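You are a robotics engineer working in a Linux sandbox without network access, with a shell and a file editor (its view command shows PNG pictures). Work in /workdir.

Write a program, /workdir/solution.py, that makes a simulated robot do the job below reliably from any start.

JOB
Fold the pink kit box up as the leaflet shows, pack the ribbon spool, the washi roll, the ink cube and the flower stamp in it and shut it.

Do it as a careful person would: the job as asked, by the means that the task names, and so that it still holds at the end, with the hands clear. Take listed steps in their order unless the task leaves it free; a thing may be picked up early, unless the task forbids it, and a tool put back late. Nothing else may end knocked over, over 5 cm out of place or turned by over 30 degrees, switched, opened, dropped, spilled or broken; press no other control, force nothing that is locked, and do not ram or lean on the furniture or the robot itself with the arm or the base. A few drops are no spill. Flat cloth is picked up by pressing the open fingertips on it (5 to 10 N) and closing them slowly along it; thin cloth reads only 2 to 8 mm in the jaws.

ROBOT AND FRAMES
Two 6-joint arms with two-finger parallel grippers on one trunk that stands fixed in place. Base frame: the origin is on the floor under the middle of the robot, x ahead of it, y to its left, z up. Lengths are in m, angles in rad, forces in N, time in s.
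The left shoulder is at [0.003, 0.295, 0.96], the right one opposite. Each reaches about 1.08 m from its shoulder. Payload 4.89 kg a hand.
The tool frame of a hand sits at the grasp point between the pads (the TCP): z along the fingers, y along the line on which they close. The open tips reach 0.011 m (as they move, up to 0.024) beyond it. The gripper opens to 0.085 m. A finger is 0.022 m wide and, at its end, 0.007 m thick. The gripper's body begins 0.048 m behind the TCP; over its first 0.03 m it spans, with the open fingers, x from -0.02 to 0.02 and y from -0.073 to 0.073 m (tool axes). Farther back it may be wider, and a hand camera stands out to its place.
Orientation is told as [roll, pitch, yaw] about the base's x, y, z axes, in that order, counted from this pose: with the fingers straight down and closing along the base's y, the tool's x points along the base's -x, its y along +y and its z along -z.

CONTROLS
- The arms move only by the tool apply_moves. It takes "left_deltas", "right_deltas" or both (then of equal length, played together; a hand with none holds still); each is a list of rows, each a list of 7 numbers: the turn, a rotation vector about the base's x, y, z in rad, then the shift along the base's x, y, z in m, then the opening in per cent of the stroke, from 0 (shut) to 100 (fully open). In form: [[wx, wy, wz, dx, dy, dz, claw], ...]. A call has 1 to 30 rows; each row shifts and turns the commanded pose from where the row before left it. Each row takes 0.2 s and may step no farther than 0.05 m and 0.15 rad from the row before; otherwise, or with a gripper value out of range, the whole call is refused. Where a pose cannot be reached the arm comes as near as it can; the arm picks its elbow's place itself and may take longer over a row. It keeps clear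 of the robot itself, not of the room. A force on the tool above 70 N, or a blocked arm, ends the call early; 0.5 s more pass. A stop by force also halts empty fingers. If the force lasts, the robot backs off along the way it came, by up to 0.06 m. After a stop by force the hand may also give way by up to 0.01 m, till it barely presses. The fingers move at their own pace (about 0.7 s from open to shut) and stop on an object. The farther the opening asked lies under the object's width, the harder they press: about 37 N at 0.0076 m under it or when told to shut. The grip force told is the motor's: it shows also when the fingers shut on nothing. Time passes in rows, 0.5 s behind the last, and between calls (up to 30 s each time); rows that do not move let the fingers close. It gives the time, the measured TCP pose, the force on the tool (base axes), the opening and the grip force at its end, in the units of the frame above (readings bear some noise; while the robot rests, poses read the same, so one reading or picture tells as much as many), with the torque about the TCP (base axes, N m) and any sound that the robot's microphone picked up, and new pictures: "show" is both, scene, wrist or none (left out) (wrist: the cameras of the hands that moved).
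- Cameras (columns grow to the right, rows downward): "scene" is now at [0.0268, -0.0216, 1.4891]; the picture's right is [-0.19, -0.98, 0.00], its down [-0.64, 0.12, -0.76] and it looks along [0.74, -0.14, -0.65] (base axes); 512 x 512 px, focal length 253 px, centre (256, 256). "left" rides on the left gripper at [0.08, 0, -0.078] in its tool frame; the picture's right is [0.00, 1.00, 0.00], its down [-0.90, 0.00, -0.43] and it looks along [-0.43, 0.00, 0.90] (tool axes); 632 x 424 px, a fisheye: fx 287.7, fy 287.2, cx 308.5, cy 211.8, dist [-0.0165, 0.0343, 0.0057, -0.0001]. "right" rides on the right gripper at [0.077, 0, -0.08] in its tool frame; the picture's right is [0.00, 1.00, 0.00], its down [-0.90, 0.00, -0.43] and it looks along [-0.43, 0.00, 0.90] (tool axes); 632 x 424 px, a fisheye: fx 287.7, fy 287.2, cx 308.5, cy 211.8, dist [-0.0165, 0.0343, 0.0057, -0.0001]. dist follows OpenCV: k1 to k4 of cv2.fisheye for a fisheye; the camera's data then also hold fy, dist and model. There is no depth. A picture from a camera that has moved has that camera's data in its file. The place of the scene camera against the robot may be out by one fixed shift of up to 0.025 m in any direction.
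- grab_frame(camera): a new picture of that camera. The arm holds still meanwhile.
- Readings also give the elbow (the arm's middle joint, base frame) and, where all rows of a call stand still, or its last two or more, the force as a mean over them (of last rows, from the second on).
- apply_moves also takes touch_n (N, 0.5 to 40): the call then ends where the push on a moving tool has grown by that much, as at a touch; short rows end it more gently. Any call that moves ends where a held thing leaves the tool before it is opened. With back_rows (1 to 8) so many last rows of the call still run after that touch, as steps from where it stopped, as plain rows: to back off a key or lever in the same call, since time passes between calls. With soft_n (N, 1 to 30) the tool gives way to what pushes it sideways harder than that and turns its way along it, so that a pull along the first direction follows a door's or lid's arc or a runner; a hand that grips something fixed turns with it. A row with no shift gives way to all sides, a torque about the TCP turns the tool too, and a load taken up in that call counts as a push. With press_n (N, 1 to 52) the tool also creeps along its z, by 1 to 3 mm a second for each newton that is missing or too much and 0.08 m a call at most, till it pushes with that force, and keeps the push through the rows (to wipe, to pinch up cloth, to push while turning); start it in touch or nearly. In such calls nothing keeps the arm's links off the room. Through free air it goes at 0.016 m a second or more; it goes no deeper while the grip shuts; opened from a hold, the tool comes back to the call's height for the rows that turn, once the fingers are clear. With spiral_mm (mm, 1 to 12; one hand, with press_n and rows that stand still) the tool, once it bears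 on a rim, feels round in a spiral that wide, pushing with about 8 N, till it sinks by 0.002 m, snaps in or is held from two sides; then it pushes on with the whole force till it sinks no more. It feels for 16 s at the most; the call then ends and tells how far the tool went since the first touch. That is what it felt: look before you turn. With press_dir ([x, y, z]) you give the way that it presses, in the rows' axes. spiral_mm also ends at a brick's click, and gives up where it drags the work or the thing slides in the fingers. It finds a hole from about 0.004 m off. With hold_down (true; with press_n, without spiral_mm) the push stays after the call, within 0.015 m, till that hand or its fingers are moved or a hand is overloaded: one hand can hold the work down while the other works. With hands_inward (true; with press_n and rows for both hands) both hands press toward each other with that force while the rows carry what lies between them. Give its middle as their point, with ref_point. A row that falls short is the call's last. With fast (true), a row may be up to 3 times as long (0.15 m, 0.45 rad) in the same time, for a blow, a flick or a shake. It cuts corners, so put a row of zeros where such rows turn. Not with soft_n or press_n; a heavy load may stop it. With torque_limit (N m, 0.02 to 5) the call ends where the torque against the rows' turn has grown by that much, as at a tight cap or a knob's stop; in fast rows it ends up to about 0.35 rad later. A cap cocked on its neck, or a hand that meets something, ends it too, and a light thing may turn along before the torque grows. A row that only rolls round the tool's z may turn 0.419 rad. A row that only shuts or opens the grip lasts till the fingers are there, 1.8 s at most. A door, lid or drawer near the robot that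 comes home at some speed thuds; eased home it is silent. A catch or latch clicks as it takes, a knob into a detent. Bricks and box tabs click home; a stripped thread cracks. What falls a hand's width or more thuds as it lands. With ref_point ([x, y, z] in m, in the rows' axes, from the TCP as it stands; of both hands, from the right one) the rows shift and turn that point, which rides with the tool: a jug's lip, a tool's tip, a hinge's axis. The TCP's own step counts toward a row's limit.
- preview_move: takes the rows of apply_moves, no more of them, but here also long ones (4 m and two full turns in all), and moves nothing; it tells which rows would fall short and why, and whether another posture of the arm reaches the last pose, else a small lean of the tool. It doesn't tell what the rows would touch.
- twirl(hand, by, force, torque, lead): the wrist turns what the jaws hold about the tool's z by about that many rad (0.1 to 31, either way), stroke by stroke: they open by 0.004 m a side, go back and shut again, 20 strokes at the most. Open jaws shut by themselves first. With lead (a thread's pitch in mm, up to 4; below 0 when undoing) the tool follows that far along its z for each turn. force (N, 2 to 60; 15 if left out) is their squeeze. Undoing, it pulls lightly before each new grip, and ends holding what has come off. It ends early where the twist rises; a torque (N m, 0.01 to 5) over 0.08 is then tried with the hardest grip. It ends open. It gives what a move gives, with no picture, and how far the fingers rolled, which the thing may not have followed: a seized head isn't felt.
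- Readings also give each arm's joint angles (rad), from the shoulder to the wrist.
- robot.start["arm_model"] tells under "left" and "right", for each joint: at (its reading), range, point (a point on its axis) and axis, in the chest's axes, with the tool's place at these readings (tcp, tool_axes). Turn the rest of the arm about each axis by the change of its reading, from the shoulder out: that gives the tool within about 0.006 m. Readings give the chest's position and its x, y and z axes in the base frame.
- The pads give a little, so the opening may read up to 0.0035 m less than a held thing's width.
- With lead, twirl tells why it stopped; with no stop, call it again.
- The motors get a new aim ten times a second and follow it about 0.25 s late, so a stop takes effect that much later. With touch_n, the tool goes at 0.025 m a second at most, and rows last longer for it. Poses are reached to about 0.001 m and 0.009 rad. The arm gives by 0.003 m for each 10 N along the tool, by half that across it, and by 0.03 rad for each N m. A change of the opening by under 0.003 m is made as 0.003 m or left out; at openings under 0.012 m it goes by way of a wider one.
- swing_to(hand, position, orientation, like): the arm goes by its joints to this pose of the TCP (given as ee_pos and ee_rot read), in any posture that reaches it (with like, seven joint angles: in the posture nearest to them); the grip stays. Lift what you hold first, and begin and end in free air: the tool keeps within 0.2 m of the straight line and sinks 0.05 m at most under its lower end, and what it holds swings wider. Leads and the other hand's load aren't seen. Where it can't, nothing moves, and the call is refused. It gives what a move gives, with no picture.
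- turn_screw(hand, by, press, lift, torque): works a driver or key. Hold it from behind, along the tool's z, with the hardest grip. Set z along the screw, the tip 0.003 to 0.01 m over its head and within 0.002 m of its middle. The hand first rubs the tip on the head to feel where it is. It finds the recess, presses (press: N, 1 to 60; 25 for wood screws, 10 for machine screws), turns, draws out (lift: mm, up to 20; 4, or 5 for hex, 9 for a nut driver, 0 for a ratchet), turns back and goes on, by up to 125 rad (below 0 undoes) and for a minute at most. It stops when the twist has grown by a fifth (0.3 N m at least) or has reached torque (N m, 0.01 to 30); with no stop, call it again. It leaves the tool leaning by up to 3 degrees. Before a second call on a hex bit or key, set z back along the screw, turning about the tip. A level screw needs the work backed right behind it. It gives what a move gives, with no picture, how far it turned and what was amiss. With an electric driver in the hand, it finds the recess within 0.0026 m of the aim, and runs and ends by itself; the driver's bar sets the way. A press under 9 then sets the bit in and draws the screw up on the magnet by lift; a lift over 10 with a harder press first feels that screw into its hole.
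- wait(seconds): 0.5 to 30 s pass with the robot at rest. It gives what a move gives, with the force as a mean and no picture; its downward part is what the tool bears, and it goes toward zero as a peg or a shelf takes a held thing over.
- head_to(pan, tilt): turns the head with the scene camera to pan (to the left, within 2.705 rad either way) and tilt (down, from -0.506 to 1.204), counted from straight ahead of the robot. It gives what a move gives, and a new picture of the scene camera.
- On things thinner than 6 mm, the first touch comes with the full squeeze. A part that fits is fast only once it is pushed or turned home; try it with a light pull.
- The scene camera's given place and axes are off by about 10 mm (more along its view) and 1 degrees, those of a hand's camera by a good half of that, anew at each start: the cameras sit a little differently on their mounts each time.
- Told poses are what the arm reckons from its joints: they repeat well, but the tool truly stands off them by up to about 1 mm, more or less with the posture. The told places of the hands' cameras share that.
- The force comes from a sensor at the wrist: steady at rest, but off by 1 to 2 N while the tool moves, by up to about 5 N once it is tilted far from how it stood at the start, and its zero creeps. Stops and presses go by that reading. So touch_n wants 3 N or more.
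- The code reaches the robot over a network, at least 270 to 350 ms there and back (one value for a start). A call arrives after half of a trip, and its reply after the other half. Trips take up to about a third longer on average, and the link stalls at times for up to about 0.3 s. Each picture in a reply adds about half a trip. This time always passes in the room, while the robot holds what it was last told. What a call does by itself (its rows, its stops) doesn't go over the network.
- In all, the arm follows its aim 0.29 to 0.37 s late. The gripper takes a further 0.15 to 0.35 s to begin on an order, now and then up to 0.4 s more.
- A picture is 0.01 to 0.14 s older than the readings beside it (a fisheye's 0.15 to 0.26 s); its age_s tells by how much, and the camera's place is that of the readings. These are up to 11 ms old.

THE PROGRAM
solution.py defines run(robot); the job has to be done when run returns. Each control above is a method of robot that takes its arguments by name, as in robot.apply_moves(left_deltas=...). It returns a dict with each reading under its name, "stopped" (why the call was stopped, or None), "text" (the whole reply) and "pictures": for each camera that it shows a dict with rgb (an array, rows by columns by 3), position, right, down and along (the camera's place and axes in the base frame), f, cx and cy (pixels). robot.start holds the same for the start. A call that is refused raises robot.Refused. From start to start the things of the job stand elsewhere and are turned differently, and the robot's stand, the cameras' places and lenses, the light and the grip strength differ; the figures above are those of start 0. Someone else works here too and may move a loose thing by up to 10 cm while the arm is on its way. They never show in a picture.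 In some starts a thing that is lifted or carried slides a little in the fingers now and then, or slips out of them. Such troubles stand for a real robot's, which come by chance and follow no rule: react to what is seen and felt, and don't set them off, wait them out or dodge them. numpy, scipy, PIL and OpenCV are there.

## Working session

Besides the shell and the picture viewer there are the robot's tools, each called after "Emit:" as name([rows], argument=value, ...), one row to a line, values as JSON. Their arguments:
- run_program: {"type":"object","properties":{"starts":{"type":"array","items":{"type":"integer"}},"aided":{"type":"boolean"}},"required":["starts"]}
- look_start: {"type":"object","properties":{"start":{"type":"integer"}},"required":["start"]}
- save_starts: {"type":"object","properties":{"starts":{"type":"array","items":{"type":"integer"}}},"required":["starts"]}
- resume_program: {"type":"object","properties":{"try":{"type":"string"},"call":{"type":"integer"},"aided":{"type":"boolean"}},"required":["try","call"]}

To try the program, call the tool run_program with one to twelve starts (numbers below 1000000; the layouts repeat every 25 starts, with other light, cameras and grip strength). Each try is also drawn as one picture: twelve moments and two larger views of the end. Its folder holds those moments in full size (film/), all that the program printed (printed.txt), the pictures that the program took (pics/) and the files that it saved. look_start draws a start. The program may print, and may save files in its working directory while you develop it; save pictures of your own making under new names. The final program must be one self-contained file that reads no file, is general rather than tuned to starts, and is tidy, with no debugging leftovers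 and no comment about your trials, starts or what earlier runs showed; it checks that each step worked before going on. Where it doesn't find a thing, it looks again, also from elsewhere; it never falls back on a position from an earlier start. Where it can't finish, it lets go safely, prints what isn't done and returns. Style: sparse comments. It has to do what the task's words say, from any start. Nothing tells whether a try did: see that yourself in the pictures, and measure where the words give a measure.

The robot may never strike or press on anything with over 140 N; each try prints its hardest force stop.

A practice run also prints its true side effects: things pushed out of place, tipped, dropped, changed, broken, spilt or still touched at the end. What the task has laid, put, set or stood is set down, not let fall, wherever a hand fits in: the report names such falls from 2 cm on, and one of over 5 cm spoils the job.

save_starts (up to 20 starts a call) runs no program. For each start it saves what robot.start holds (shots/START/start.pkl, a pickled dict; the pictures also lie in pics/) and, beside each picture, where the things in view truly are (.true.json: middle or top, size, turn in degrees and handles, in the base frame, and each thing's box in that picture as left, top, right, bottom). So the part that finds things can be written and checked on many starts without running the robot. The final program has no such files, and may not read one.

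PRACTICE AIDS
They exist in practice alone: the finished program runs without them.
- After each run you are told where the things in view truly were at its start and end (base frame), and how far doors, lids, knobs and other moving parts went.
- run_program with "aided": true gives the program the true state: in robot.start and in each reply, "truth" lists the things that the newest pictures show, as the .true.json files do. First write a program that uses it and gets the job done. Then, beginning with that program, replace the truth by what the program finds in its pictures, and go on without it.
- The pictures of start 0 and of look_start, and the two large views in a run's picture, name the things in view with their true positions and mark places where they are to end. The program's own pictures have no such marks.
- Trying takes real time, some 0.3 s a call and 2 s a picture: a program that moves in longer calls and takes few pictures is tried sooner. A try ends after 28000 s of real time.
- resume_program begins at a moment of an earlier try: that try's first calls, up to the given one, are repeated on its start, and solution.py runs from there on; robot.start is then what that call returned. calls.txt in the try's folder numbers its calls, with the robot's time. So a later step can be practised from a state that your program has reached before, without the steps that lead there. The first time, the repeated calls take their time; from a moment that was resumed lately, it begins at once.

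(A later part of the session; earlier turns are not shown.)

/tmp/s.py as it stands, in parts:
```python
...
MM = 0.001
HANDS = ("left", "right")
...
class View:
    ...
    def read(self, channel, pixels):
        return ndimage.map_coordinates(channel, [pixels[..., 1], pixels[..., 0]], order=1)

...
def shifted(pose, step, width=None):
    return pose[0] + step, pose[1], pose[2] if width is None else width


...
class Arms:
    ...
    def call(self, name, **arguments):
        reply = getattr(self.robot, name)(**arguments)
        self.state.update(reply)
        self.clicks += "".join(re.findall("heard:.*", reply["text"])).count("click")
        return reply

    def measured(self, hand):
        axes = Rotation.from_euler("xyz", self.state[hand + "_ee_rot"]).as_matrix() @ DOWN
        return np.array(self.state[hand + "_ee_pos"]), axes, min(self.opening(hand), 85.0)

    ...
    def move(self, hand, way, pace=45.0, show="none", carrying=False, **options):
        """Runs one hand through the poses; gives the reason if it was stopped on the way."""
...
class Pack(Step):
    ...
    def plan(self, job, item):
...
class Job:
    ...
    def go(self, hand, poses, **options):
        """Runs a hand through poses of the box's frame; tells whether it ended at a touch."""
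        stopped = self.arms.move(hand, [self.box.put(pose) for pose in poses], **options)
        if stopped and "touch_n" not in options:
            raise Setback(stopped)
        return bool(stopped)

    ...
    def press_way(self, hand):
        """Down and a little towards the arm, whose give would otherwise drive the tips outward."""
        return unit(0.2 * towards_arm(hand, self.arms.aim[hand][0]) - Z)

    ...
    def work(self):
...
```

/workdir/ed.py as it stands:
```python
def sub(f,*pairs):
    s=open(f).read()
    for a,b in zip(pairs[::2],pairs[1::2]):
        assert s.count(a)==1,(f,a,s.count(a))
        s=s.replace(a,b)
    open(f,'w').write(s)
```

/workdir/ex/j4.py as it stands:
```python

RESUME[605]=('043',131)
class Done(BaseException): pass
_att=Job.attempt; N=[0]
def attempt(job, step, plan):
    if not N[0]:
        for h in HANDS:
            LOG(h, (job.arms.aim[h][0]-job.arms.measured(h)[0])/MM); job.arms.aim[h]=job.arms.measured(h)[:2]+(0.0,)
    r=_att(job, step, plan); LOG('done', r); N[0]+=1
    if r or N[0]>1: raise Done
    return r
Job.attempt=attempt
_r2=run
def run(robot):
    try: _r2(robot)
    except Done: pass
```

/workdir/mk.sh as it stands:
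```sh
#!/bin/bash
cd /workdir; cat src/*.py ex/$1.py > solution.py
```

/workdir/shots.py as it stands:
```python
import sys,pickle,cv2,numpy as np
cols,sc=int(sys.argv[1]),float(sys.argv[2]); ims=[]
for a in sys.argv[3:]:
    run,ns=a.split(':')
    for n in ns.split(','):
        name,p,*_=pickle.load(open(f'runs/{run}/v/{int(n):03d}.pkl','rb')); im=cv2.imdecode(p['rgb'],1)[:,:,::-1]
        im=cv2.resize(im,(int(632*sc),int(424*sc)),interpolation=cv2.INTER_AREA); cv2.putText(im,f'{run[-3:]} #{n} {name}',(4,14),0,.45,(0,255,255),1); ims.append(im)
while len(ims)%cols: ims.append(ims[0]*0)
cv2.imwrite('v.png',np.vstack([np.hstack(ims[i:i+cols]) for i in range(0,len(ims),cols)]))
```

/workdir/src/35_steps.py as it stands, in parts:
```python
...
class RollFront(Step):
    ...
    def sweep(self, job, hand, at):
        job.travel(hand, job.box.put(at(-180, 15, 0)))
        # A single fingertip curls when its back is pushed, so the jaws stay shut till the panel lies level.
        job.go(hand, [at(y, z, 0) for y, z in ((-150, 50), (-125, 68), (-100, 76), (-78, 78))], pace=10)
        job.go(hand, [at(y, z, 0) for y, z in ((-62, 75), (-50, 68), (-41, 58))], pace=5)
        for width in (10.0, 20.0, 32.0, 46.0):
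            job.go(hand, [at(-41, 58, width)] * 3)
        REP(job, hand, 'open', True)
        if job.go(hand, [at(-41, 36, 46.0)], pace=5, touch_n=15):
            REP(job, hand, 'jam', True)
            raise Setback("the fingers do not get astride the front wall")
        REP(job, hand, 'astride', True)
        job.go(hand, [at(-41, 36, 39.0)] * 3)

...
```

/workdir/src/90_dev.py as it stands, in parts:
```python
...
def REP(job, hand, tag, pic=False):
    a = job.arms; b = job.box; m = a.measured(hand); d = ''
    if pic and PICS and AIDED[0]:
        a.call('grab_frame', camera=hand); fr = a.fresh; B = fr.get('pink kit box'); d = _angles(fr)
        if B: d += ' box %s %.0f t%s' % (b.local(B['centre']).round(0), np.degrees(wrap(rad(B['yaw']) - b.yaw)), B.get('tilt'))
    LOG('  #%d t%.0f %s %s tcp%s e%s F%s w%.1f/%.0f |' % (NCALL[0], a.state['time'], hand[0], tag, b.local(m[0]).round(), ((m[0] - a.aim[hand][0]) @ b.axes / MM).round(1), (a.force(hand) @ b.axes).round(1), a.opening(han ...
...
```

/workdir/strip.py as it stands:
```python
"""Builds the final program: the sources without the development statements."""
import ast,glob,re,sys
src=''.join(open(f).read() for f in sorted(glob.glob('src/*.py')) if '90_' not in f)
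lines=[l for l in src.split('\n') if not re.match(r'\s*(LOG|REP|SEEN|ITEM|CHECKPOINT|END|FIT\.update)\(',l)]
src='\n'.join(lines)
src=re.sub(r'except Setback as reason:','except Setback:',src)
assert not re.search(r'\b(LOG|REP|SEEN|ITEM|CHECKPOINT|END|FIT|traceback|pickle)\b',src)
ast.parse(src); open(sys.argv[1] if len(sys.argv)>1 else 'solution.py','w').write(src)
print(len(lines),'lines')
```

Emit:
resume_program(try="043_start605", call=131, aided=true)

```text
start 605: the program ran to its end; ended at 439 s after 27 calls; force stops 0; side effects: kit box is still touched; picture: runs/044_start605/film.png
truly, at the start (base frame, m): pink kit box middle [0.772, -0.118, 0.741], turned 23.0 degrees; ribbon spool middle [0.919, -0.426, 0.754], turned -173.0 degrees; pink kit box inside top [0.771, -0.116, 0.743], turned 23.0 degrees; washi roll middle [0.843, -0.433, 0.752], turned -173.0 degrees; ink cube middle [0.911, -0.34, 0.754], turned -178.0 degrees; flower stamp middle [0.838, -0.347, 0.754], turned -178.0 degrees; pink kit box left lid wing middle [0.614, 0.009, 0.741], turned to 0.0 degrees (shut 90.0, open 0.0); pink kit box left back ear middle [0.639, -0.077, 0.741], turned to 0.0 degrees (shut 90.0, open 0.0); pink kit box lid middle [0.702, 0.044, 0.741], turned to -0.0 degrees (shut 90.0, open 0.0); pink kit box lid flap middle [0.67, 0.118, 0.741], turned to 0.0 degrees (shut 90.0, open 0.0); pink kit box back wall middle [0.736, -0.034, 0.741], turned to -0.0 degrees (shut 90.0, open 0.0); pink kit box left side middle [0.675, -0.16, 0.741], turned to -0.0 degrees (shut 90.0, open 0.0); pink kit box right lid wing middle [0.788, 0.084, 0.741], turned to 0.0 degrees (shut 90.0, open 0.0); pink kit box right back ear middle [0.833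, 0.007, 0.741], turned to 0.0 degrees (shut 90.0, open 0.0); pink kit box left front ear middle [0.712, -0.244, 0.741], turned to -0.0 degrees (shut 90.0, open 0.0); pink kit box right side middle [0.869, -0.076, 0.741], turned to -0.0 degrees (shut 90.0, open 0.0)
truly, at the end (base frame, m): pink kit box middle [0.731, 0.005, 0.741], turned 0.0 degrees; ribbon spool middle [0.919, -0.426, 0.754], turned -173.0 degrees; pink kit box inside top [0.731, 0.007, 0.743], turned 0.0 degrees; washi roll middle [0.843, -0.433, 0.752], turned -173.0 degrees; ink cube middle [0.911, -0.34, 0.754], turned -178.0 degrees; flower stamp middle [0.838, -0.347, 0.754], turned -178.0 degrees; pink kit box back wall middle [0.731, 0.096, 0.742], turned to 0.4 degrees (shut 90.0, open 0.0); pink kit box left back ear middle [0.676, 0.069, 0.766], turned to 88.7 degrees (shut 90.0, open 0.0); pink kit box right back ear middle [0.786, 0.071, 0.766], turned to 86.2 degrees (shut 90.0, open 0.0); pink kit box left side middle [0.649, 0.005, 0.766], turned to 89.2 degrees (shut 90.0, open 0.0); pink kit box right side middle [0.813, 0.006, 0.766], turned to 89.2 degrees (shut 90.0, open 0.0); pink kit box inner wall middle [0.732, -0.055, 0.766], turned to 89.1 degrees (shut 90.0, open 0.0); pink kit box wall top middle [0.732, -0.058, 0.79], turned to 90.1 degrees (shut 90.0, open 0.0); pink kit box front wall middle [0.732, -0.062, 0.766], turned to 89.4 degrees (shut 90.0, open 0.0); pink kit box left front ear middle [0.679, -0.059, 0.766], turned to 89.6 degrees (shut 90.0, open 0.0); pink kit box right front ear middle [0.784, -0.058, 0.766], turned to 89.6 degrees (shut 90.0, open 0.0)
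truly, parts that move: pink kit box left lid wing turns from 90 (shut) to 0 (open) degrees: 0 at the start, 0 to 0.3 on the way, 0.3 at the end; pink kit box left back ear turns from 90 (shut) to 0 (open) degrees: 0 at the start, -3.9 to 151.4 on the way, 88.7 at the end; pink kit box lid turns from 90 (shut) to 0 (open) degrees: -0 at the start, -0.2 to 5.7 on the way, -0 at the end; pink kit box lid flap turns from 90 (shut) to 0 (open) degrees: 0 at the start, 0 to 0.1 on the way, 0.1 at the end; pink kit box back wall turns from 90 (shut) to 0 (open) degrees: -0 at the start, -7.3 to 1.7 on the way, 0.4 at the end; pink kit box left side turns from 90 (shut) to 0 (open) degrees: -0 at the start, -0 to 136.4 on the way, 89.2 at the end; pink kit box right lid wing turns from 90 (shut) to 0 (open) degrees: 0 at the start, 0 to 0.3 on the way, 0.3 at the end; pink kit box right back ear turns from 90 (shut) to 0 (open) degrees: 0 at the start, -1.1 to 147.3 on the way, 86.2 at the end
```

```bash
cd /workdir; cat runs/044_start605/log.txt | cut -c1-220
```

```text
CK 131
left [ 1.51538787 -1.92824604  1.74979647]
right [-0.35978449 -0.0963555   0.54686933]
== t390 roll the front wall over and lock its tabs right 0.0079 ((0, 45, 2.8), array([ 2.09,  0.42, -2.44]))
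  #139 t408 r open tcp[  1. -64.  82.] e[1.3 0.  2.5] F[ 1.  -0.5  4.2] w46.4/0 | fr=92 in=27 Lbe=89 Lfe=100 Ls=81 Rbe=86 Rfe=99 Rs=81 top=47 box [-0. -2.  1.] -0 t0
  #141 t411 r astride tcp[  1. -64.  62.] e[1.4 0.2 3.9] F[0.6 1.6 5.7] w46.9/1 | fr=91 in=56 Lbe=89 Lfe=94 Ls=87 Rbe=86 Rfe=94 Rs=87 top=67 box [-0. -2.  1.] -0 t0
  #145 t417 r down tcp[  1. -54.  29.] e[ 0.6 -0.4  0.9] F[0.7 1.  1.6] w32.8/2 | fr=88 in=63 Lbe=89 Lfe=90 Ls=89 Rbe=86 Rfe=90 Rs=89 top=88 box [-0. -2.  1.] -0 t0
   #148 STOP stopped in row 3 (right hand): the held thing left the tool; the commanded pose is now the measured one
  #151 t426 r pinch tcp[  1. -65.  31.] e[ 0.7 -1.6 -0.7] F[ 1.6 -3.3 -0.4] w9.2/38 | fr=90 in=110 Lbe=89 Lfe=90 Ls=88 Rbe=86 Rfe=90 Rs=88 top=70 box [-0. -2.  1.] -0 t0
  #153 t431 r above tcp[ -0. -63.  77.] e[-0.2  0.3  0.3] F[ 0.2 -0.2 -0.4] w0.0/30 | fr=90 in=107 Lbe=89 Lfe=90 Ls=88 Rbe=86 Rfe=90 Rs=88 top=72 box [-0. -2.  1.] -0 t0
   #154 TXT heard: click, click
  #155 t434 r pressed tcp[  0. -62.  75.] e[ 0.2  1.  15.6] F[-6.5  0.3 30.4] w0.0/28 | fr=90 in=89 Lbe=89 Lfe=90 Ls=89 Rbe=86 Rfe=90 Rs=89 top=90 box [-0. -2.  1.] -0 t0
  #158 locate right [0.732 0.007] 0.3 err[0.7 1.7] 0.3 z0.0 doubt 1.3 discord 0.00 [   1  936 1081 1021  537  652  581  918] n115 fit Ls=89 Rs=90 Lfe=90 Rfe=90 Lbe=86 Rbe=86 front=88 top=90 inner=90 | true 0 fr=89 in=89 
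done True
```

```bash
cd /workdir; cat > ex/j5.py <<'EOF'

RESUME[605]=('043',131)
class Done(BaseException): pass
def attempt(job, step, plan):
    for h in HANDS: job.arms.aim[h]=job.arms.measured(h)[:2]+(0.0,)
    hand=plan.hand; at=functools.partial(step.astride, plan.work.data)
    def middle(z, width=0.0): return at(-63.3 + width / 2, z, width)
    REP(job,hand,'now',True); z=7.5
    job.go(hand, [middle(z, 24.0)] * 4); REP(job,hand,'opened',True)
    for h in (25,45,60): job.go(hand, [middle(h, 24.0)],pace=15); REP(job,hand,'up%d'%h,True)
    job.go(hand, [middle(60)] * 4 + [middle(53)], pace=15); REP(job,hand,'above',True)
    job.go(hand, [middle(35)], pace=3); REP(job, hand, 'pressed', True)
    raise Done
Job.attempt=attempt
_r2=run
def run(robot):
    try: _r2(robot)
    except Done: pass
EOF
./mk.sh j5
```

```text
(no output)
```

Emit:
resume_program(try="043_start605", call=146, aided=true)

```text
start 605: the program ran to its end; ended at 439 s after 13 calls; force stops 0; side effects: kit box is still touched; kit box inner is still touched; picture: runs/045_start605/film.png
truly, at the start (base frame, m): pink kit box middle [0.772, -0.118, 0.741], turned 23.0 degrees; ribbon spool middle [0.919, -0.426, 0.754], turned -173.0 degrees; pink kit box inside top [0.771, -0.116, 0.743], turned 23.0 degrees; washi roll middle [0.843, -0.433, 0.752], turned -173.0 degrees; ink cube middle [0.911, -0.34, 0.754], turned -178.0 degrees; flower stamp middle [0.838, -0.347, 0.754], turned -178.0 degrees; pink kit box left lid wing middle [0.614, 0.009, 0.741], turned to 0.0 degrees (shut 90.0, open 0.0); pink kit box left back ear middle [0.639, -0.077, 0.741], turned to 0.0 degrees (shut 90.0, open 0.0); pink kit box lid middle [0.702, 0.044, 0.741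], turned to -0.0 degrees (shut 90.0, open 0.0); pink kit box lid flap middle [0.67, 0.118, 0.741], turned to 0.0 degrees (shut 90.0, open 0.0); pink kit box back wall middle [0.736, -0.034, 0.741], turned to -0.0 degrees (shut 90.0, open 0.0); pink kit box left side middle [0.675, -0.16, 0.741], turned to -0.0 degrees (shut 90.0, open 0.0); pink kit box right lid wing middle [0.788, 0.084, 0.741], turned to 0.0 degrees (shut 90.0, open 0.0); pink kit box right back ear middle [0.833, 0.007, 0.741], turned to 0.0 degrees (shut 90.0, open 0.0); pink kit box left front ear middle [0.712, -0.244, 0.741], turned to -0.0 degrees (shut 90.0, open 0.0); pink kit box right side middle [0.869, -0.076, 0.741], turned to -0.0 degrees (shut 90.0, open 0.0)
truly, at the end (base frame, m): pink kit box middle [0.731, 0.005, 0.741], turned 0.0 degrees; ribbon spool middle [0.919, -0.426, 0.754], turned -173.0 degrees; pink kit box inside top [0.731, 0.007, 0.743], turned 0.0 degrees; washi roll middle [0.843, -0.433, 0.752], turned -173.0 degrees; ink cube middle [0.911, -0.34, 0.754], turned -178.0 degrees; flower stamp middle [0.838, -0.347, 0.754], turned -178.0 degrees; pink kit box inner wall middle [0.731, -0.066, 0.788], turned to 87.5 degrees (shut 90.0, open 0.0); pink kit box wall top middle [0.732, -0.09, 0.784], turned to 35.2 degrees (shut 90.0, open 0.0); pink kit box back wall middle [0.731, 0.096, 0.741], turned to 0.3 degrees (shut 90.0, open 0.0); pink kit box left back ear middle [0.676, 0.068, 0.765], turned to 88.7 degrees (shut 90.0, open 0.0); pink kit box front wall middle [0.732, -0.076, 0.761], turned to 54.0 degrees (shut 90.0, open 0.0); pink kit box right back ear middle [0.785, 0.07, 0.765], turned to 86.2 degrees (shut 90.0, open 0.0); pink kit box left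 front ear middle [0.679, -0.058, 0.765], turned to 91.5 degrees (shut 90.0, open 0.0); pink kit box right front ear middle [0.784, -0.059, 0.765], turned to 87.7 degrees (shut 90.0, open 0.0); pink kit box left side middle [0.65, 0.004, 0.766], turned to 90.1 degrees (shut 90.0, open 0.0); pink kit box right side middle [0.812, 0.005, 0.766], turned to 90.3 degrees (shut 90.0, open 0.0)
truly, parts that move: pink kit box left lid wing turns from 90 (shut) to 0 (open) degrees: 0 at the start, 0 to 0 on the way, 0 at the end; pink kit box left back ear turns from 90 (shut) to 0 (open) degrees: 0 at the start, 0 to 88.8 on the way, 88.7 at the end; pink kit box lid turns from 90 (shut) to 0 (open) degrees: -0 at the start, -0 to -0 on the way, -0 at the end; pink kit box lid flap turns from 90 (shut) to 0 (open) degrees: 0 at the start, 0 to 0 on the way, 0 at the end; pink kit box back wall turns from 90 (shut) to 0 (open) degrees: -0 at the start, -0 to 0.3 on the way, 0.3 at the end; pink kit box left side turns from 90 (shut) to 0 (open) degrees: -0 at the start, -0 to 90.1 on the way, 90.1 at the end; pink kit box right lid wing turns from 90 (shut) to 0 (open) degrees: 0 at the start, 0 to 0 on the way, 0 at the end; pink kit box right back ear turns from 90 (shut) to 0 (open) degrees: 0 at the start, 0 to 86.2 on the way, 86.2 at the end
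```

```bash
cd /workdir; cat runs/045_start605/log.txt | cut -c1-220; python3 shots.py 3 0.75 045_start605:$(ls runs/045_start605/v | head -6 | cut -c1-3 | paste -sd,)
```

```text
CK 131
  #132 t423 r now tcp[  0. -65.  30.] e[0. 0. 0.] F[ 0.9 -3.2 -3. ] w9.2/35 | fr=90 in=121 Lbe=89 Lfe=90 Ls=88 Rbe=86 Rfe=90 Rs=88 top=59 box [-0. -2.  1.] -0 t0
  #134 t428 r opened tcp[  0. -62.  33.] e[0.4 1.5 1.3] F[0.2 1.6 0.8] w24.4/0 | fr=90 in=114 Lbe=89 Lfe=90 Ls=88 Rbe=86 Rfe=90 Rs=88 top=50 box [-0. -2.  1.] -0 t0
  #136 t430 r up25 tcp[ -0. -62.  50.] e[-0.1  1.4  0.8] F[ 0.3  2.4 -0.8] w24.4/2 | fr=89 in=109 Lbe=89 Lfe=89 Ls=88 Rbe=86 Rfe=89 Rs=88 top=45 box [-0. -2.  1.] -0 t0
  #138 t431 r up45 tcp[ -1. -63.  70.] e[-0.6  0.4  0.9] F[-0.4 -1.5 -1.7] w24.4/2 | fr=84 in=85 Lbe=89 Lfe=89 Ls=85 Rbe=86 Rfe=89 Rs=85 top=37 box [-0. -2.  1.] -0 t0
  #140 t433 r up60 tcp[ -0. -62.  86.] e[-0.   0.8  1.7] F[ 0.5 -0.3 -0.3] w24.0/0 | fr=64 in=71 Lbe=89 Lfe=88 Ls=81 Rbe=86 Rfe=85 Rs=80 top=33 box [-0. -2.  1.] -0 t0
  #142 t436 r above tcp[ -0. -61.  84.] e[-0.1  1.8  7.2] F[-1.3  0.3  8.6] w0.0/30 | fr=55 in=75 Lbe=89 Lfe=88 Ls=81 Rbe=86 Rfe=83 Rs=80 top=33 box [-0. -2.  1.] -0 t0
  #144 t439 r pressed tcp[  0. -60.  75.] e[ 0.2  2.9 15.4] F[-7.7  1.6 28.1] w0.0/28 | fr=54 in=88 Lbe=89 Lfe=92 Ls=90 Rbe=86 Rfe=88 Rs=90 top=35 box [-0. -2.  1.] -0 t0
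```

```bash
cd /workdir; cat > ex/j6.py <<'EOF'

RESUME[605]=('043',131)
class Done(BaseException): pass
def attempt(job, step, plan):
    for h in HANDS: job.arms.aim[h]=job.arms.measured(h)[:2]+(0.0,)
    hand=plan.hand; at=functools.partial(step.astride, plan.work.data)
    def middle(z, width=0.0): return at(-63.3 + width / 2, z, width)
    REP(job,hand,'now',True); z=7.5
    p=job.arms.aim[hand]
    for d in (3,6,9,12,15):
        s=job.arms.move(hand,[shifted(p,-d*MM*job.press_way(hand)*-1)]*3); REP(job,hand,'push%d %s'%(d,s),True)
        if s: break
    job.go(hand, [middle(z, 24.0)] * 4); REP(job,hand,'opened',True)
    job.go(hand, [middle(60, 24.0)]+[middle(60)] * 4 + [middle(53)], pace=15); REP(job,hand,'above',True)
    job.go(hand, [middle(35)], pace=3); REP(job, hand, 'pressed', True)
    raise Done
Job.attempt=attempt
_r2=run
def run(robot):
    try: _r2(robot)
    except Done: pass
EOF
./mk.sh j6
```

```text
(no output)
```

Emit:
resume_program(try="043_start605", call=146, aided=true)

```text
start 605: the program ran to its end; ended at 445 s after 17 calls; force stops 0; side effects: kit box is still touched; kit box inner is still touched; picture: runs/046_start605/film.png
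truly, at the start (base frame, m): pink kit box middle [0.772, -0.118, 0.741], turned 23.0 degrees; ribbon spool middle [0.919, -0.426, 0.754], turned -173.0 degrees; pink kit box inside top [0.771, -0.116, 0.743], turned 23.0 degrees; washi roll middle [0.843, -0.433, 0.752], turned -173.0 degrees; ink cube middle [0.911, -0.34, 0.754], turned -178.0 degrees; flower stamp middle [0.838, -0.347, 0.754], turned -178.0 degrees; pink kit box left lid wing middle [0.614, 0.009, 0.741], turned to 0.0 degrees (shut 90.0, open 0.0); pink kit box left back ear middle [0.639, -0.077, 0.741], turned to 0.0 degrees (shut 90.0, open 0.0); pink kit box lid middle [0.702, 0.044, 0.741], turned to -0.0 degrees (shut 90.0, open 0.0); pink kit box lid flap middle [0.67, 0.118, 0.741], turned to 0.0 degrees (shut 90.0, open 0.0); pink kit box back wall middle [0.736, -0.034, 0.741], turned to -0.0 degrees (shut 90.0, open 0.0); pink kit box left side middle [0.675, -0.16, 0.741], turned to -0.0 degrees (shut 90.0, open 0.0); pink kit box right lid wing middle [0.788, 0.084, 0.741], turned to 0.0 degrees (shut 90.0, open 0.0); pink kit box right back ear middle [0.833, 0.007, 0.741], turned to 0.0 degrees (shut 90.0, open 0.0); pink kit box left front ear middle [0.712, -0.244, 0.741], turned to -0.0 degrees (shut 90.0, open 0.0); pink kit box right side middle [0.869, -0.076, 0.741], turned to -0.0 degrees (shut 90.0, open 0.0)
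truly, at the end (base frame, m): pink kit box middle [0.731, 0.005, 0.741], turned 0.0 degrees; ribbon spool middle [0.919, -0.426, 0.754], turned -173.0 degrees; pink kit box inside top [0.731, 0.007, 0.743], turned 0.0 degrees; washi roll middle [0.843, -0.433, 0.752], turned -173.0 degrees; ink cube middle [0.911, -0.34, 0.754], turned -178.0 degrees; flower stamp middle [0.838, -0.347, 0.754], turned -178.0 degrees; pink kit box inner wall middle [0.732, -0.067, 0.788], turned to 86.7 degrees (shut 90.0, open 0.0); pink kit box wall top middle [0.732, -0.091, 0.783], turned to 36.2 degrees (shut 90.0, open 0.0); pink kit box back wall middle [0.73, 0.096, 0.742], turned to 0.3 degrees (shut 90.0, open 0.0); pink kit box left back ear middle [0.676, 0.068, 0.765], turned to 88.7 degrees (shut 90.0, open 0.0); pink kit box front wall middle [0.732, -0.076, 0.761], turned to 52.7 degrees (shut 90.0, open 0.0); pink kit box right back ear middle [0.785, 0.07, 0.765], turned to 86.2 degrees (shut 90.0, open 0.0); pink kit box left front ear middle [0.679, -0.058, 0.765], turned to 90.9 degrees (shut 90.0, open 0.0); pink kit box left side middle [0.65, 0.004, 0.766], turned to 90.1 degrees (shut 90.0, open 0.0); pink kit box right side middle [0.812, 0.006, 0.766], turned to 90.3 degrees (shut 90.0, open 0.0); pink kit box lid middle [0.73, 0.181, 0.742], turned to -0.4 degrees (shut 90.0, open 0.0)
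truly, parts that move: pink kit box left lid wing turns from 90 (shut) to 0 (open) degrees: 0 at the start, 0 to 0 on the way, 0 at the end; pink kit box left back ear turns from 90 (shut) to 0 (open) degrees: 0 at the start, 0 to 88.7 on the way, 88.7 at the end; pink kit box lid turns from 90 (shut) to 0 (open) degrees: -0 at the start, -0.4 to -0 on the way, -0.4 at the end; pink kit box lid flap turns from 90 (shut) to 0 (open) degrees: 0 at the start, 0 to 0 on the way, 0 at the end; pink kit box back wall turns from 90 (shut) to 0 (open) degrees: -0 at the start, -0 to 0.3 on the way, 0.3 at the end; pink kit box left side turns from 90 (shut) to 0 (open) degrees: -0 at the start, -0 to 90.1 on the way, 90.1 at the end; pink kit box right lid wing turns from 90 (shut) to 0 (open) degrees: 0 at the start, 0 to 0 on the way, 0 at the end; pink kit box right back ear turns from 90 (shut) to 0 (open) degrees: 0 at the start, 0 to 86.2 on the way, 86.2 at the end
```

```bash
cd /workdir; cat runs/046_start605/log.txt | cut -c1-220
```

```text
CK 131
  #132 t423 r now tcp[  0. -65.  30.] e[0. 0. 0.] F[ 0.9 -3.2 -3. ] w9.2/35 | fr=90 in=121 Lbe=89 Lfe=90 Ls=88 Rbe=86 Rs=88 top=59 box [-0. -2.  1.] -0 t0
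  #134 t427 r push3 None tcp[  0. -65.  30.] e[0.4 0.3 2.8] F[-1.6 -3.7  3.1] w9.2/35 | fr=90 in=120 Lbe=89 Lfe=90 Ls=88 Rbe=86 Rs=88 top=59 box [-0. -2.  1.] -0 t0
  #136 t429 r push6 None tcp[  0. -65.  30.] e[0.9 0.5 5.8] F[ 0.9 -1.4  5.8] w9.2/35 | fr=90 in=120 Lbe=89 Lfe=90 Ls=88 Rbe=86 Rs=88 top=60 box [-0. -2.  1.] -0 t0
  #138 t431 r push9 None tcp[  0. -65.  30.] e[1.4 0.8 8.6] F[-2.5 -2.9 12.8] w9.2/35 | fr=90 in=119 Lbe=89 Lfe=90 Ls=88 Rbe=86 Rs=88 top=60 box [-0. -2.  1.] -0 t0
  #140 t433 r push12 None tcp[  0. -65.  30.] e[ 1.9  1.1 11.5] F[-1.5 -3.5 19.5] w9.2/35 | fr=90 in=119 Lbe=89 Lfe=90 Ls=88 Rbe=86 Rs=88 top=60 box [-0. -2.  1.] -0 t0
  #142 t435 r push15 None tcp[  0. -65.  30.] e[ 2.4  1.4 14.3] F[-2.4 -3.9 23.2] w9.2/35 | fr=90 in=119 Lbe=89 Lfe=90 Ls=88 Rbe=86 Rs=88 top=61 box [-0. -2.  1.] -0 t0
  #144 t437 r opened tcp[  0. -62.  33.] e[0.3 1.5 0.9] F[-1.1  1.9 -1.6] w24.4/1 | fr=90 in=114 Lbe=89 Lfe=90 Ls=88 Rbe=86 Rs=88 top=51 box [-0. -2.  1.] -0 t0
  #146 t442 r above tcp[ -0. -61.  83.] e[-0.1  1.9  5.5] F[-2.4  0.8  8.6] w0.0/30 | fr=53 in=77 Lbe=89 Lfe=88 Ls=81 Rbe=86 Rs=83 top=35 box [-0. -2.  1.] -0 t0
  #148 t444 r pressed tcp[  0. -60.  75.] e[ 0.3  2.8 15.5] F[-5.7  1.6 27.6] w0.0/28 | fr=53 in=87 Lbe=89 Lfe=91 Ls=90 Rbe=86 Rs=90 top=36 box [-0. -2.  1.] -0 t0
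```

```bash
cd /workdir; python3 - <<'EOF'
s=open('ex/j6.py').read()
a=s.index("    p=job.arms.aim[hand]"); b=s.index("    job.go(hand, [middle(z, 24.0)] * 4)")
s=s[:a]+'''    job.go(hand,[middle(z,8.7)]*4); REP(job,hand,'light',True)
    for f in (20,30,40,50):
        s=job.arms.move(hand,[job.arms.aim[hand]]*8,press_n=f,press_dir=job.press_way(hand).tolist()); REP(job,hand,'push%d %s'%(f,s),True)
        if s or job.arms.clicks: break
'''+s[b:]
open('ex/j7.py','w').write(s)
EOF
./mk.sh j7
```

```text
(no output)
```

Emit:
resume_program(try="043_start605", call=146, aided=true)

```text
start 605: the program ran to its end; ended at 450 s after 17 calls; force stops 0; side effects: kit box is still touched; kit box front is still touched; kit box inner is still touched; picture: runs/047_start605/film.png
truly, at the start (base frame, m): pink kit box middle [0.772, -0.118, 0.741], turned 23.0 degrees; ribbon spool middle [0.919, -0.426, 0.754], turned -173.0 degrees; pink kit box inside top [0.771, -0.116, 0.743], turned 23.0 degrees; washi roll middle [0.843, -0.433, 0.752], turned -173.0 degrees; ink cube middle [0.911, -0.34, 0.754], turned -178.0 degrees; flower stamp middle [0.838, -0.347, 0.754], turned -178.0 degrees; pink kit box left lid wing middle [0.614, 0.009, 0.741], turned to 0.0 degrees (shut 90.0, open 0.0); pink kit box left back ear middle [0.639, -0.077, 0.741], turned to 0.0 degrees (shut 90.0, open 0.0); pink kit box lid middle [0.702, 0.044, 0.741], turned to -0.0 degrees (shut 90.0, open 0.0); pink kit box lid flap middle [0.67, 0.118, 0.741], turned to 0.0 degrees (shut 90.0, open 0.0); pink kit box back wall middle [0.736, -0.034, 0.741], turned to -0.0 degrees (shut 90.0, open 0.0); pink kit box left side middle [0.675, -0.16, 0.741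], turned to -0.0 degrees (shut 90.0, open 0.0); pink kit box right lid wing middle [0.788, 0.084, 0.741], turned to 0.0 degrees (shut 90.0, open 0.0); pink kit box right back ear middle [0.833, 0.007, 0.741], turned to 0.0 degrees (shut 90.0, open 0.0); pink kit box left front ear middle [0.712, -0.244, 0.741], turned to -0.0 degrees (shut 90.0, open 0.0); pink kit box right side middle [0.869, -0.076, 0.741], turned to -0.0 degrees (shut 90.0, open 0.0)
truly, at the end (base frame, m): pink kit box middle [0.731, 0.005, 0.741], turned 0.0 degrees; ribbon spool middle [0.919, -0.426, 0.754], turned -173.0 degrees; pink kit box inside top [0.731, 0.007, 0.743], turned 0.0 degrees; washi roll middle [0.843, -0.433, 0.752], turned -173.0 degrees; ink cube middle [0.911, -0.34, 0.754], turned -178.0 degrees; flower stamp middle [0.838, -0.347, 0.754], turned -178.0 degrees; pink kit box wall top middle [0.732, -0.058, 0.791], turned to 60.3 degrees (shut 90.0, open 0.0); pink kit box inner wall middle [0.732, -0.055, 0.769], turned to 119.2 degrees (shut 90.0, open 0.0); pink kit box front wall middle [0.732, -0.061, 0.766], turned to 90.5 degrees (shut 90.0, open 0.0); pink kit box back wall middle [0.731, 0.096, 0.741], turned to 0.2 degrees (shut 90.0, open 0.0); pink kit box left front ear middle [0.678, -0.058, 0.767], turned to 90.0 degrees (shut 90.0, open 0.0); pink kit box left back ear middle [0.675, 0.069, 0.766], turned to 88.7 degrees (shut 90.0, open 0.0); pink kit box right back ear middle [0.786, 0.071, 0.766], turned to 86.2 degrees (shut 90.0, open 0.0); pink kit box left side middle [0.649, 0.005, 0.766], turned to 87.8 degrees (shut 90.0, open 0.0); pink kit box right side middle [0.814, 0.006, 0.766], turned to 87.8 degrees (shut 90.0, open 0.0); pink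 kit box lid middle [0.73, 0.181, 0.742], turned to -0.1 degrees (shut 90.0, open 0.0)
truly, parts that move: pink kit box left lid wing turns from 90 (shut) to 0 (open) degrees: 0 at the start, 0 to 0 on the way, 0 at the end; pink kit box left back ear turns from 90 (shut) to 0 (open) degrees: 0 at the start, 0 to 88.7 on the way, 88.7 at the end; pink kit box lid turns from 90 (shut) to 0 (open) degrees: -0 at the start, -0.1 to -0 on the way, -0.1 at the end; pink kit box lid flap turns from 90 (shut) to 0 (open) degrees: 0 at the start, 0 to 0 on the way, 0 at the end; pink kit box back wall turns from 90 (shut) to 0 (open) degrees: -0 at the start, -0 to 0.2 on the way, 0.2 at the end; pink kit box left side turns from 90 (shut) to 0 (open) degrees: -0 at the start, -0 to 88 on the way, 87.8 at the end; pink kit box right lid wing turns from 90 (shut) to 0 (open) degrees: 0 at the start, 0 to 0 on the way, 0 at the end; pink kit box right back ear turns from 90 (shut) to 0 (open) degrees: 0 at the start, 0 to 86.2 on the way, 86.2 at the end
```

```bash
cd /workdir; cat runs/047_start605/log.txt | cut -c1-220
```

```text
CK 131
  #132 t423 r now tcp[  0. -65.  30.] e[0. 0. 0.] F[ 0.9 -3.2 -3. ] w9.2/35 | fr=90 in=121 Lbe=89 Lfe=90 Ls=88 Rbe=86 Rs=88 top=59 box [-0. -2.  1.] -0 t0
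  #134 t428 r light tcp[ -0. -65.  33.] e[-0.  -1.5  1.5] F[-0.8 -6.6  1.4] w9.7/10 | fr=91 in=121 Lbe=89 Lfe=90 Ls=88 Rbe=86 Rs=88 top=59 box [-0. -2.  1.] -0 t0
  #136 t432 r push20 None tcp[ -0. -65.  27.] e[0. 0. 0.] F[ 1.2 -5.1 20.8] w9.2/11 | fr=90 in=119 Lbe=89 Lfe=90 Ls=88 Rbe=86 Rs=88 top=60 box [-0. -2.  1.] -0 t0
  #138 t434 r push30 None tcp[ -0. -65.  27.] e[0. 0. 0.] F[ 2.8 -3.1 29.8] w9.2/10 | fr=90 in=119 Lbe=89 Lfe=90 Ls=88 Rbe=86 Rs=88 top=60 box [-0. -2.  1.] -0 t0
  #140 t437 r push40 None tcp[ -0. -65.  27.] e[0. 0. 0.] F[-1.5 -5.1 42.1] w9.2/10 | fr=90 in=119 Lbe=89 Lfe=90 Ls=88 Rbe=86 Rs=88 top=61 box [-0. -2.  1.] -0 t0
  #142 t440 r push50 None tcp[ -0. -65.  27.] e[0. 0. 0.] F[-0.9 -3.4 51.4] w9.7/11 | fr=90 in=119 Lbe=89 Lfe=90 Ls=88 Rbe=86 Rs=88 top=61 box [-0. -2.  1.] -0 t0
  #144 t442 r opened tcp[ -0. -63.  24.] e[-0.1  0.  -7.7] F[ 6.4 -0.1 35. ] w26.4/5 | fr=90 in=119 Lbe=89 Lfe=90 Ls=88 Rbe=86 Rs=88 top=59 box [-0. -2.  1.] -0 t0
  #146 t446 r above tcp[ -6. -64.  56.] e[ -6.3  -0.9 -20.9] F[-7.3 -5.1 14.5] w8.8/38 | fr=91 in=121 Lbe=89 Lfe=90 Ls=88 Rbe=86 Rs=88 top=58 box [-0. -2.  1.] -0 t0
  #148 t449 r pressed tcp[ -5. -64.  51.] e[-4.7 -1.1 -8.2] F[-10.1  -8.   40.1] w9.2/38 | fr=90 in=119 Lbe=89 Lfe=90 Ls=88 Rbe=86 Rs=88 top=60 box [-0. -2.  1.] -0 t0
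```

```bash
cd /workdir; cat > /tmp/e.py <<'EOF'
from ed import sub
sub('src/35_steps.py', '''        job.go(hand, [at(y, z, 0) for y, z in ((-150, 50), (-125, 68), (-100, 76), (-78, 78))], pace=10)
        job.go(hand, [at(y, z, 0) for y, z in ((-62, 75), (-50, 68), (-41, 58))], pace=5)
''','''        job.go(hand, [at(y, z, 0) for y, z in ((-150, 50), (-125, 68), (-100, 76), (-82, 72))], pace=10)
        REP(job, hand, 'up', True)
        job.go(hand, [at(y, z, 0) for y, z in ((-72, 68), (-63, 65), (-57, 58))], pace=4)
        REP(job, hand, 'over', True)
        job.go(hand, [at(y, z, 0) for y, z in ((-55, 50), (-55, 43))], pace=4)
        REP(job, hand, 'crest', True)
        job.arms.call("wait", seconds=3)
        job.go(hand, [at(y, z, 0) for y, z in ((-54, 52), (-41, 58))], pace=4)
        REP(job, hand, 'in', True)
''')
EOF
PYTHONPATH=. python3 /tmp/e.py; sed -i 's/if r or N\[0\]>1: raise Done/raise Done/' ex/j4.py; ./mk.sh j4
```

```text
(no output)
```

Emit:
resume_program(try="043_start605", call=131, aided=true)

```text
start 605: the program ran to its end; ended at 449 s after 34 calls; force stops 0; side effects: kit box is still touched; picture: runs/048_start605/film.png
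truly, at the start (base frame, m): pink kit box middle [0.772, -0.118, 0.741], turned 23.0 degrees; ribbon spool middle [0.919, -0.426, 0.754], turned -173.0 degrees; pink kit box inside top [0.771, -0.116, 0.743], turned 23.0 degrees; washi roll middle [0.843, -0.433, 0.752], turned -173.0 degrees; ink cube middle [0.911, -0.34, 0.754], turned -178.0 degrees; flower stamp middle [0.838, -0.347, 0.754], turned -178.0 degrees; pink kit box left lid wing middle [0.614, 0.009, 0.741], turned to 0.0 degrees (shut 90.0, open 0.0); pink kit box left back ear middle [0.639, -0.077, 0.741], turned to 0.0 degrees (shut 90.0, open 0.0); pink kit box lid middle [0.702, 0.044, 0.741], turned to -0.0 degrees (shut 90.0, open 0.0); pink kit box lid flap middle [0.67, 0.118, 0.741], turned to 0.0 degrees (shut 90.0, open 0.0); pink kit box back wall middle [0.736, -0.034, 0.741], turned to -0.0 degrees (shut 90.0, open 0.0); pink kit box left side middle [0.675, -0.16, 0.741], turned to -0.0 degrees (shut 90.0, open 0.0); pink kit box right lid wing middle [0.788, 0.084, 0.741], turned to 0.0 degrees (shut 90.0, open 0.0); pink kit box right back ear middle [0.833, 0.007, 0.741], turned to 0.0 degrees (shut 90.0, open 0.0); pink kit box left front ear middle [0.712, -0.244, 0.741], turned to -0.0 degrees (shut 90.0, open 0.0); pink kit box right side middle [0.869, -0.076, 0.741], turned to -0.0 degrees (shut 90.0, open 0.0)
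truly, at the end (base frame, m): pink kit box middle [0.731, 0.005, 0.741], turned 0.0 degrees; ribbon spool middle [0.919, -0.426, 0.754], turned -173.0 degrees; pink kit box inside top [0.731, 0.007, 0.743], turned 0.0 degrees; washi roll middle [0.843, -0.433, 0.752], turned -173.0 degrees; ink cube middle [0.911, -0.34, 0.754], turned -178.0 degrees; flower stamp middle [0.838, -0.347, 0.754], turned -178.0 degrees; pink kit box back wall middle [0.731, 0.096, 0.741], turned to 0.2 degrees (shut 90.0, open 0.0); pink kit box left back ear middle [0.672, 0.068, 0.769], turned to 88.7 degrees (shut 90.0, open 0.0); pink kit box right back ear middle [0.79, 0.07, 0.77], turned to 86.2 degrees (shut 90.0, open 0.0); pink kit box left side middle [0.646, 0.004, 0.765], turned to 80.6 degrees (shut 90.0, open 0.0); pink kit box right side middle [0.817, 0.005, 0.765], turned to 79.6 degrees (shut 90.0, open 0.0); pink kit box left front ear middle [0.675, -0.059, 0.77], turned to 88.6 degrees (shut 90.0, open 0.0); pink kit box inner wall middle [0.732, -0.069, 0.796], turned to 66.5 degrees (shut 90.0, open 0.0); pink kit box right front ear middle [0.789, -0.059, 0.77], turned to 87.0 degrees (shut 90.0, open 0.0); pink kit box front wall middle [0.732, -0.076, 0.761], turned to 52.5 degrees (shut 90.0, open 0.0); pink kit box lid middle [0.73, 0.181, 0.742], turned to -0.2 degrees (shut 90.0, open 0.0)
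truly, parts that move: pink kit box left lid wing turns from 90 (shut) to 0 (open) degrees: 0 at the start, 0 to 0 on the way, 0 at the end; pink kit box left back ear turns from 90 (shut) to 0 (open) degrees: 0 at the start, 0 to 88.8 on the way, 88.7 at the end; pink kit box lid turns from 90 (shut) to 0 (open) degrees: -0 at the start, -0.2 to -0 on the way, -0.2 at the end; pink kit box lid flap turns from 90 (shut) to 0 (open) degrees: 0 at the start, 0 to 0 on the way, 0 at the end; pink kit box back wall turns from 90 (shut) to 0 (open) degrees: -0 at the start, -0 to 0.2 on the way, 0.2 at the end; pink kit box left side turns from 90 (shut) to 0 (open) degrees: -0 at the start, -0 to 90.1 on the way, 80.6 at the end; pink kit box right lid wing turns from 90 (shut) to 0 (open) degrees: 0 at the start, 0 to 0 on the way, 0 at the end; pink kit box right back ear turns from 90 (shut) to 0 (open) degrees: 0 at the start, 0 to 86.2 on the way, 86.2 at the end
```

```bash
cd /workdir; cat runs/048_start605/log.txt | cut -c1-200 | sed 's/Lbe=[0-9]* //; s/Rbe=[0-9]* //'
```

```text
CK 131
left [ 1.71538787 -1.82824604  1.74979647]
right [-0.45978449  0.1036445   0.64686933]
== t390 roll the front wall over and lock its tabs right 0.0079 ((0, 45, 2.8), array([ 2.09,  0.42, -2.44]))
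  #134 t400 r up tcp[  1. -82.  97.] e[ 0.6 -0.1  0.9] F[ 0.6 -1.4  1.7] w0.0/30 | fr=68 in=7 Lfe=90 Ls=80 Rfe=87 Rs=79 top=42 box [-0. -2.  1.] -0 t0
  #136 t403 r over tcp[  1. -58.  86.] e[ 1.  -0.8  3.6] F[ 0.4 -2.1  7.4] w0.0/29 | fr=92 in=7 Lfe=99 Ls=80 Rfe=99 Rs=80 top=44 box [-0. -2.  1.] -0 t0
  #138 t405 r crest tcp[  1. -55.  81.] e[ 0.9 -0.3 14. ] F[-4.6 -4.6 27.5] w0.0/28 | fr=92 in=40 Lfe=100 Ls=81 Rfe=98 Rs=81 top=42 box [-0. -2.  1.] -0 t0
  #141 t412 r in tcp[  1. -42.  83.] e[ 0.6 -0.7  0.8] F[-0.  -1.6  1.8] w0.0/29 | fr=92 in=30 Lfe=102 Ls=83 Rfe=101 Rs=83 top=50 box [-0. -2.  1.] -0 t0
  #146 t418 r open tcp[  1. -64.  82.] e[0.7 0.  1.9] F[0.5 0.7 2.3] w46.0/1 | fr=91 in=32 Lfe=97 Ls=82 Rfe=97 Rs=82 top=48 box [-0. -2.  1.] -0 t0
  #148 t420 r astride tcp[  1. -64.  62.] e[0.7 0.1 4.1] F[0.2 1.1 6.1] w46.4/2 | fr=91 in=64 Lfe=94 Ls=86 Rfe=94 Rs=86 top=59 box [-0. -2.  1.] -0 t0
  #152 t427 r down tcp[  1. -54.  28.] e[ 0.6 -0.4  0.3] F[-1.   0.8  1.3] w32.3/2 | fr=88 in=84 Lfe=89 Ls=87 Rfe=89 Rs=87 top=67 box [-0. -2.  1.] -0 t0
   #153 STOP stopped in row 3 (right hand): the held thing left the tool; the commanded pose is now the measured one
  #158 t435 r pinch tcp[  0. -65.  30.] e[ 0.3 -1.7 -1.9] F[ 1.4 -5.6 -3.9] w9.2/27 | fr=90 in=117 Lfe=90 Ls=88 Rfe=90 Rs=88 top=62 box [-0. -2.  1.] -0 t0
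  #160 t441 r above tcp[  0. -62.  82.] e[0.1 0.8 4.8] F[-1.3  0.6  9.6] w0.0/29 | fr=56 in=73 Lfe=88 Ls=81 Rfe=84 Rs=82 top=38 box [-0. -2.  1.] -0 t0
  #162 t444 r pressed tcp[ -0. -61.  74.] e[-0.1  2.  15. ] F[-9.1  1.2 29.4] w0.0/28 | fr=56 in=82 Lfe=90 Ls=90 Rfe=88 Rs=90 top=40 box [-0. -2.  1.] -0 t0
  #165 locate right [0.732 0.006] 0.3 err[0.6 0.6] 0.3 z0.0 doubt 1.0 discord 0.03 [729 413 437 444  17   4   5 191] n162 fit Ls=82 Rs=81 Lfe=86 Rfe=86 front=49 top=57 inner=31 | true 0 
done False
```

```bash
cd /workdir && cp old/src_042/* src/ && cp old/solution_043.py solution.py && python3 strip.py /tmp/chk.py && cmp /tmp/chk.py old/solution_043.py && echo same; wc -l solution.py; ls runs | tail -30; ls ex
```

```text
1775 lines
same
1774 solution.py
041_start516
042_start612
042_start613
042_start614
042_start615
042_start616
042_start617
042_start618
042_start619
042_start620
042_start621
042_start622
042_start623
043_start600
043_start601
043_start602
043_start603
043_start604
043_start605
043_start606
043_start607
043_start608
043_start609
043_start610
043_start611
044_start605
045_start605
046_start605
047_start605
048_start605
dbg.py
e1.py
e2.py
e3.py
e4.py
e5.py
f1.py
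f2.py
f3.py
f4.py
f5.py
f6.py
g1.py
g2.py
h1.py
h2.py
h3.py
j1.py
j2.py
j3.py
j4.py
j5.py
j6.py
j7.py
none.py
s1.py
```

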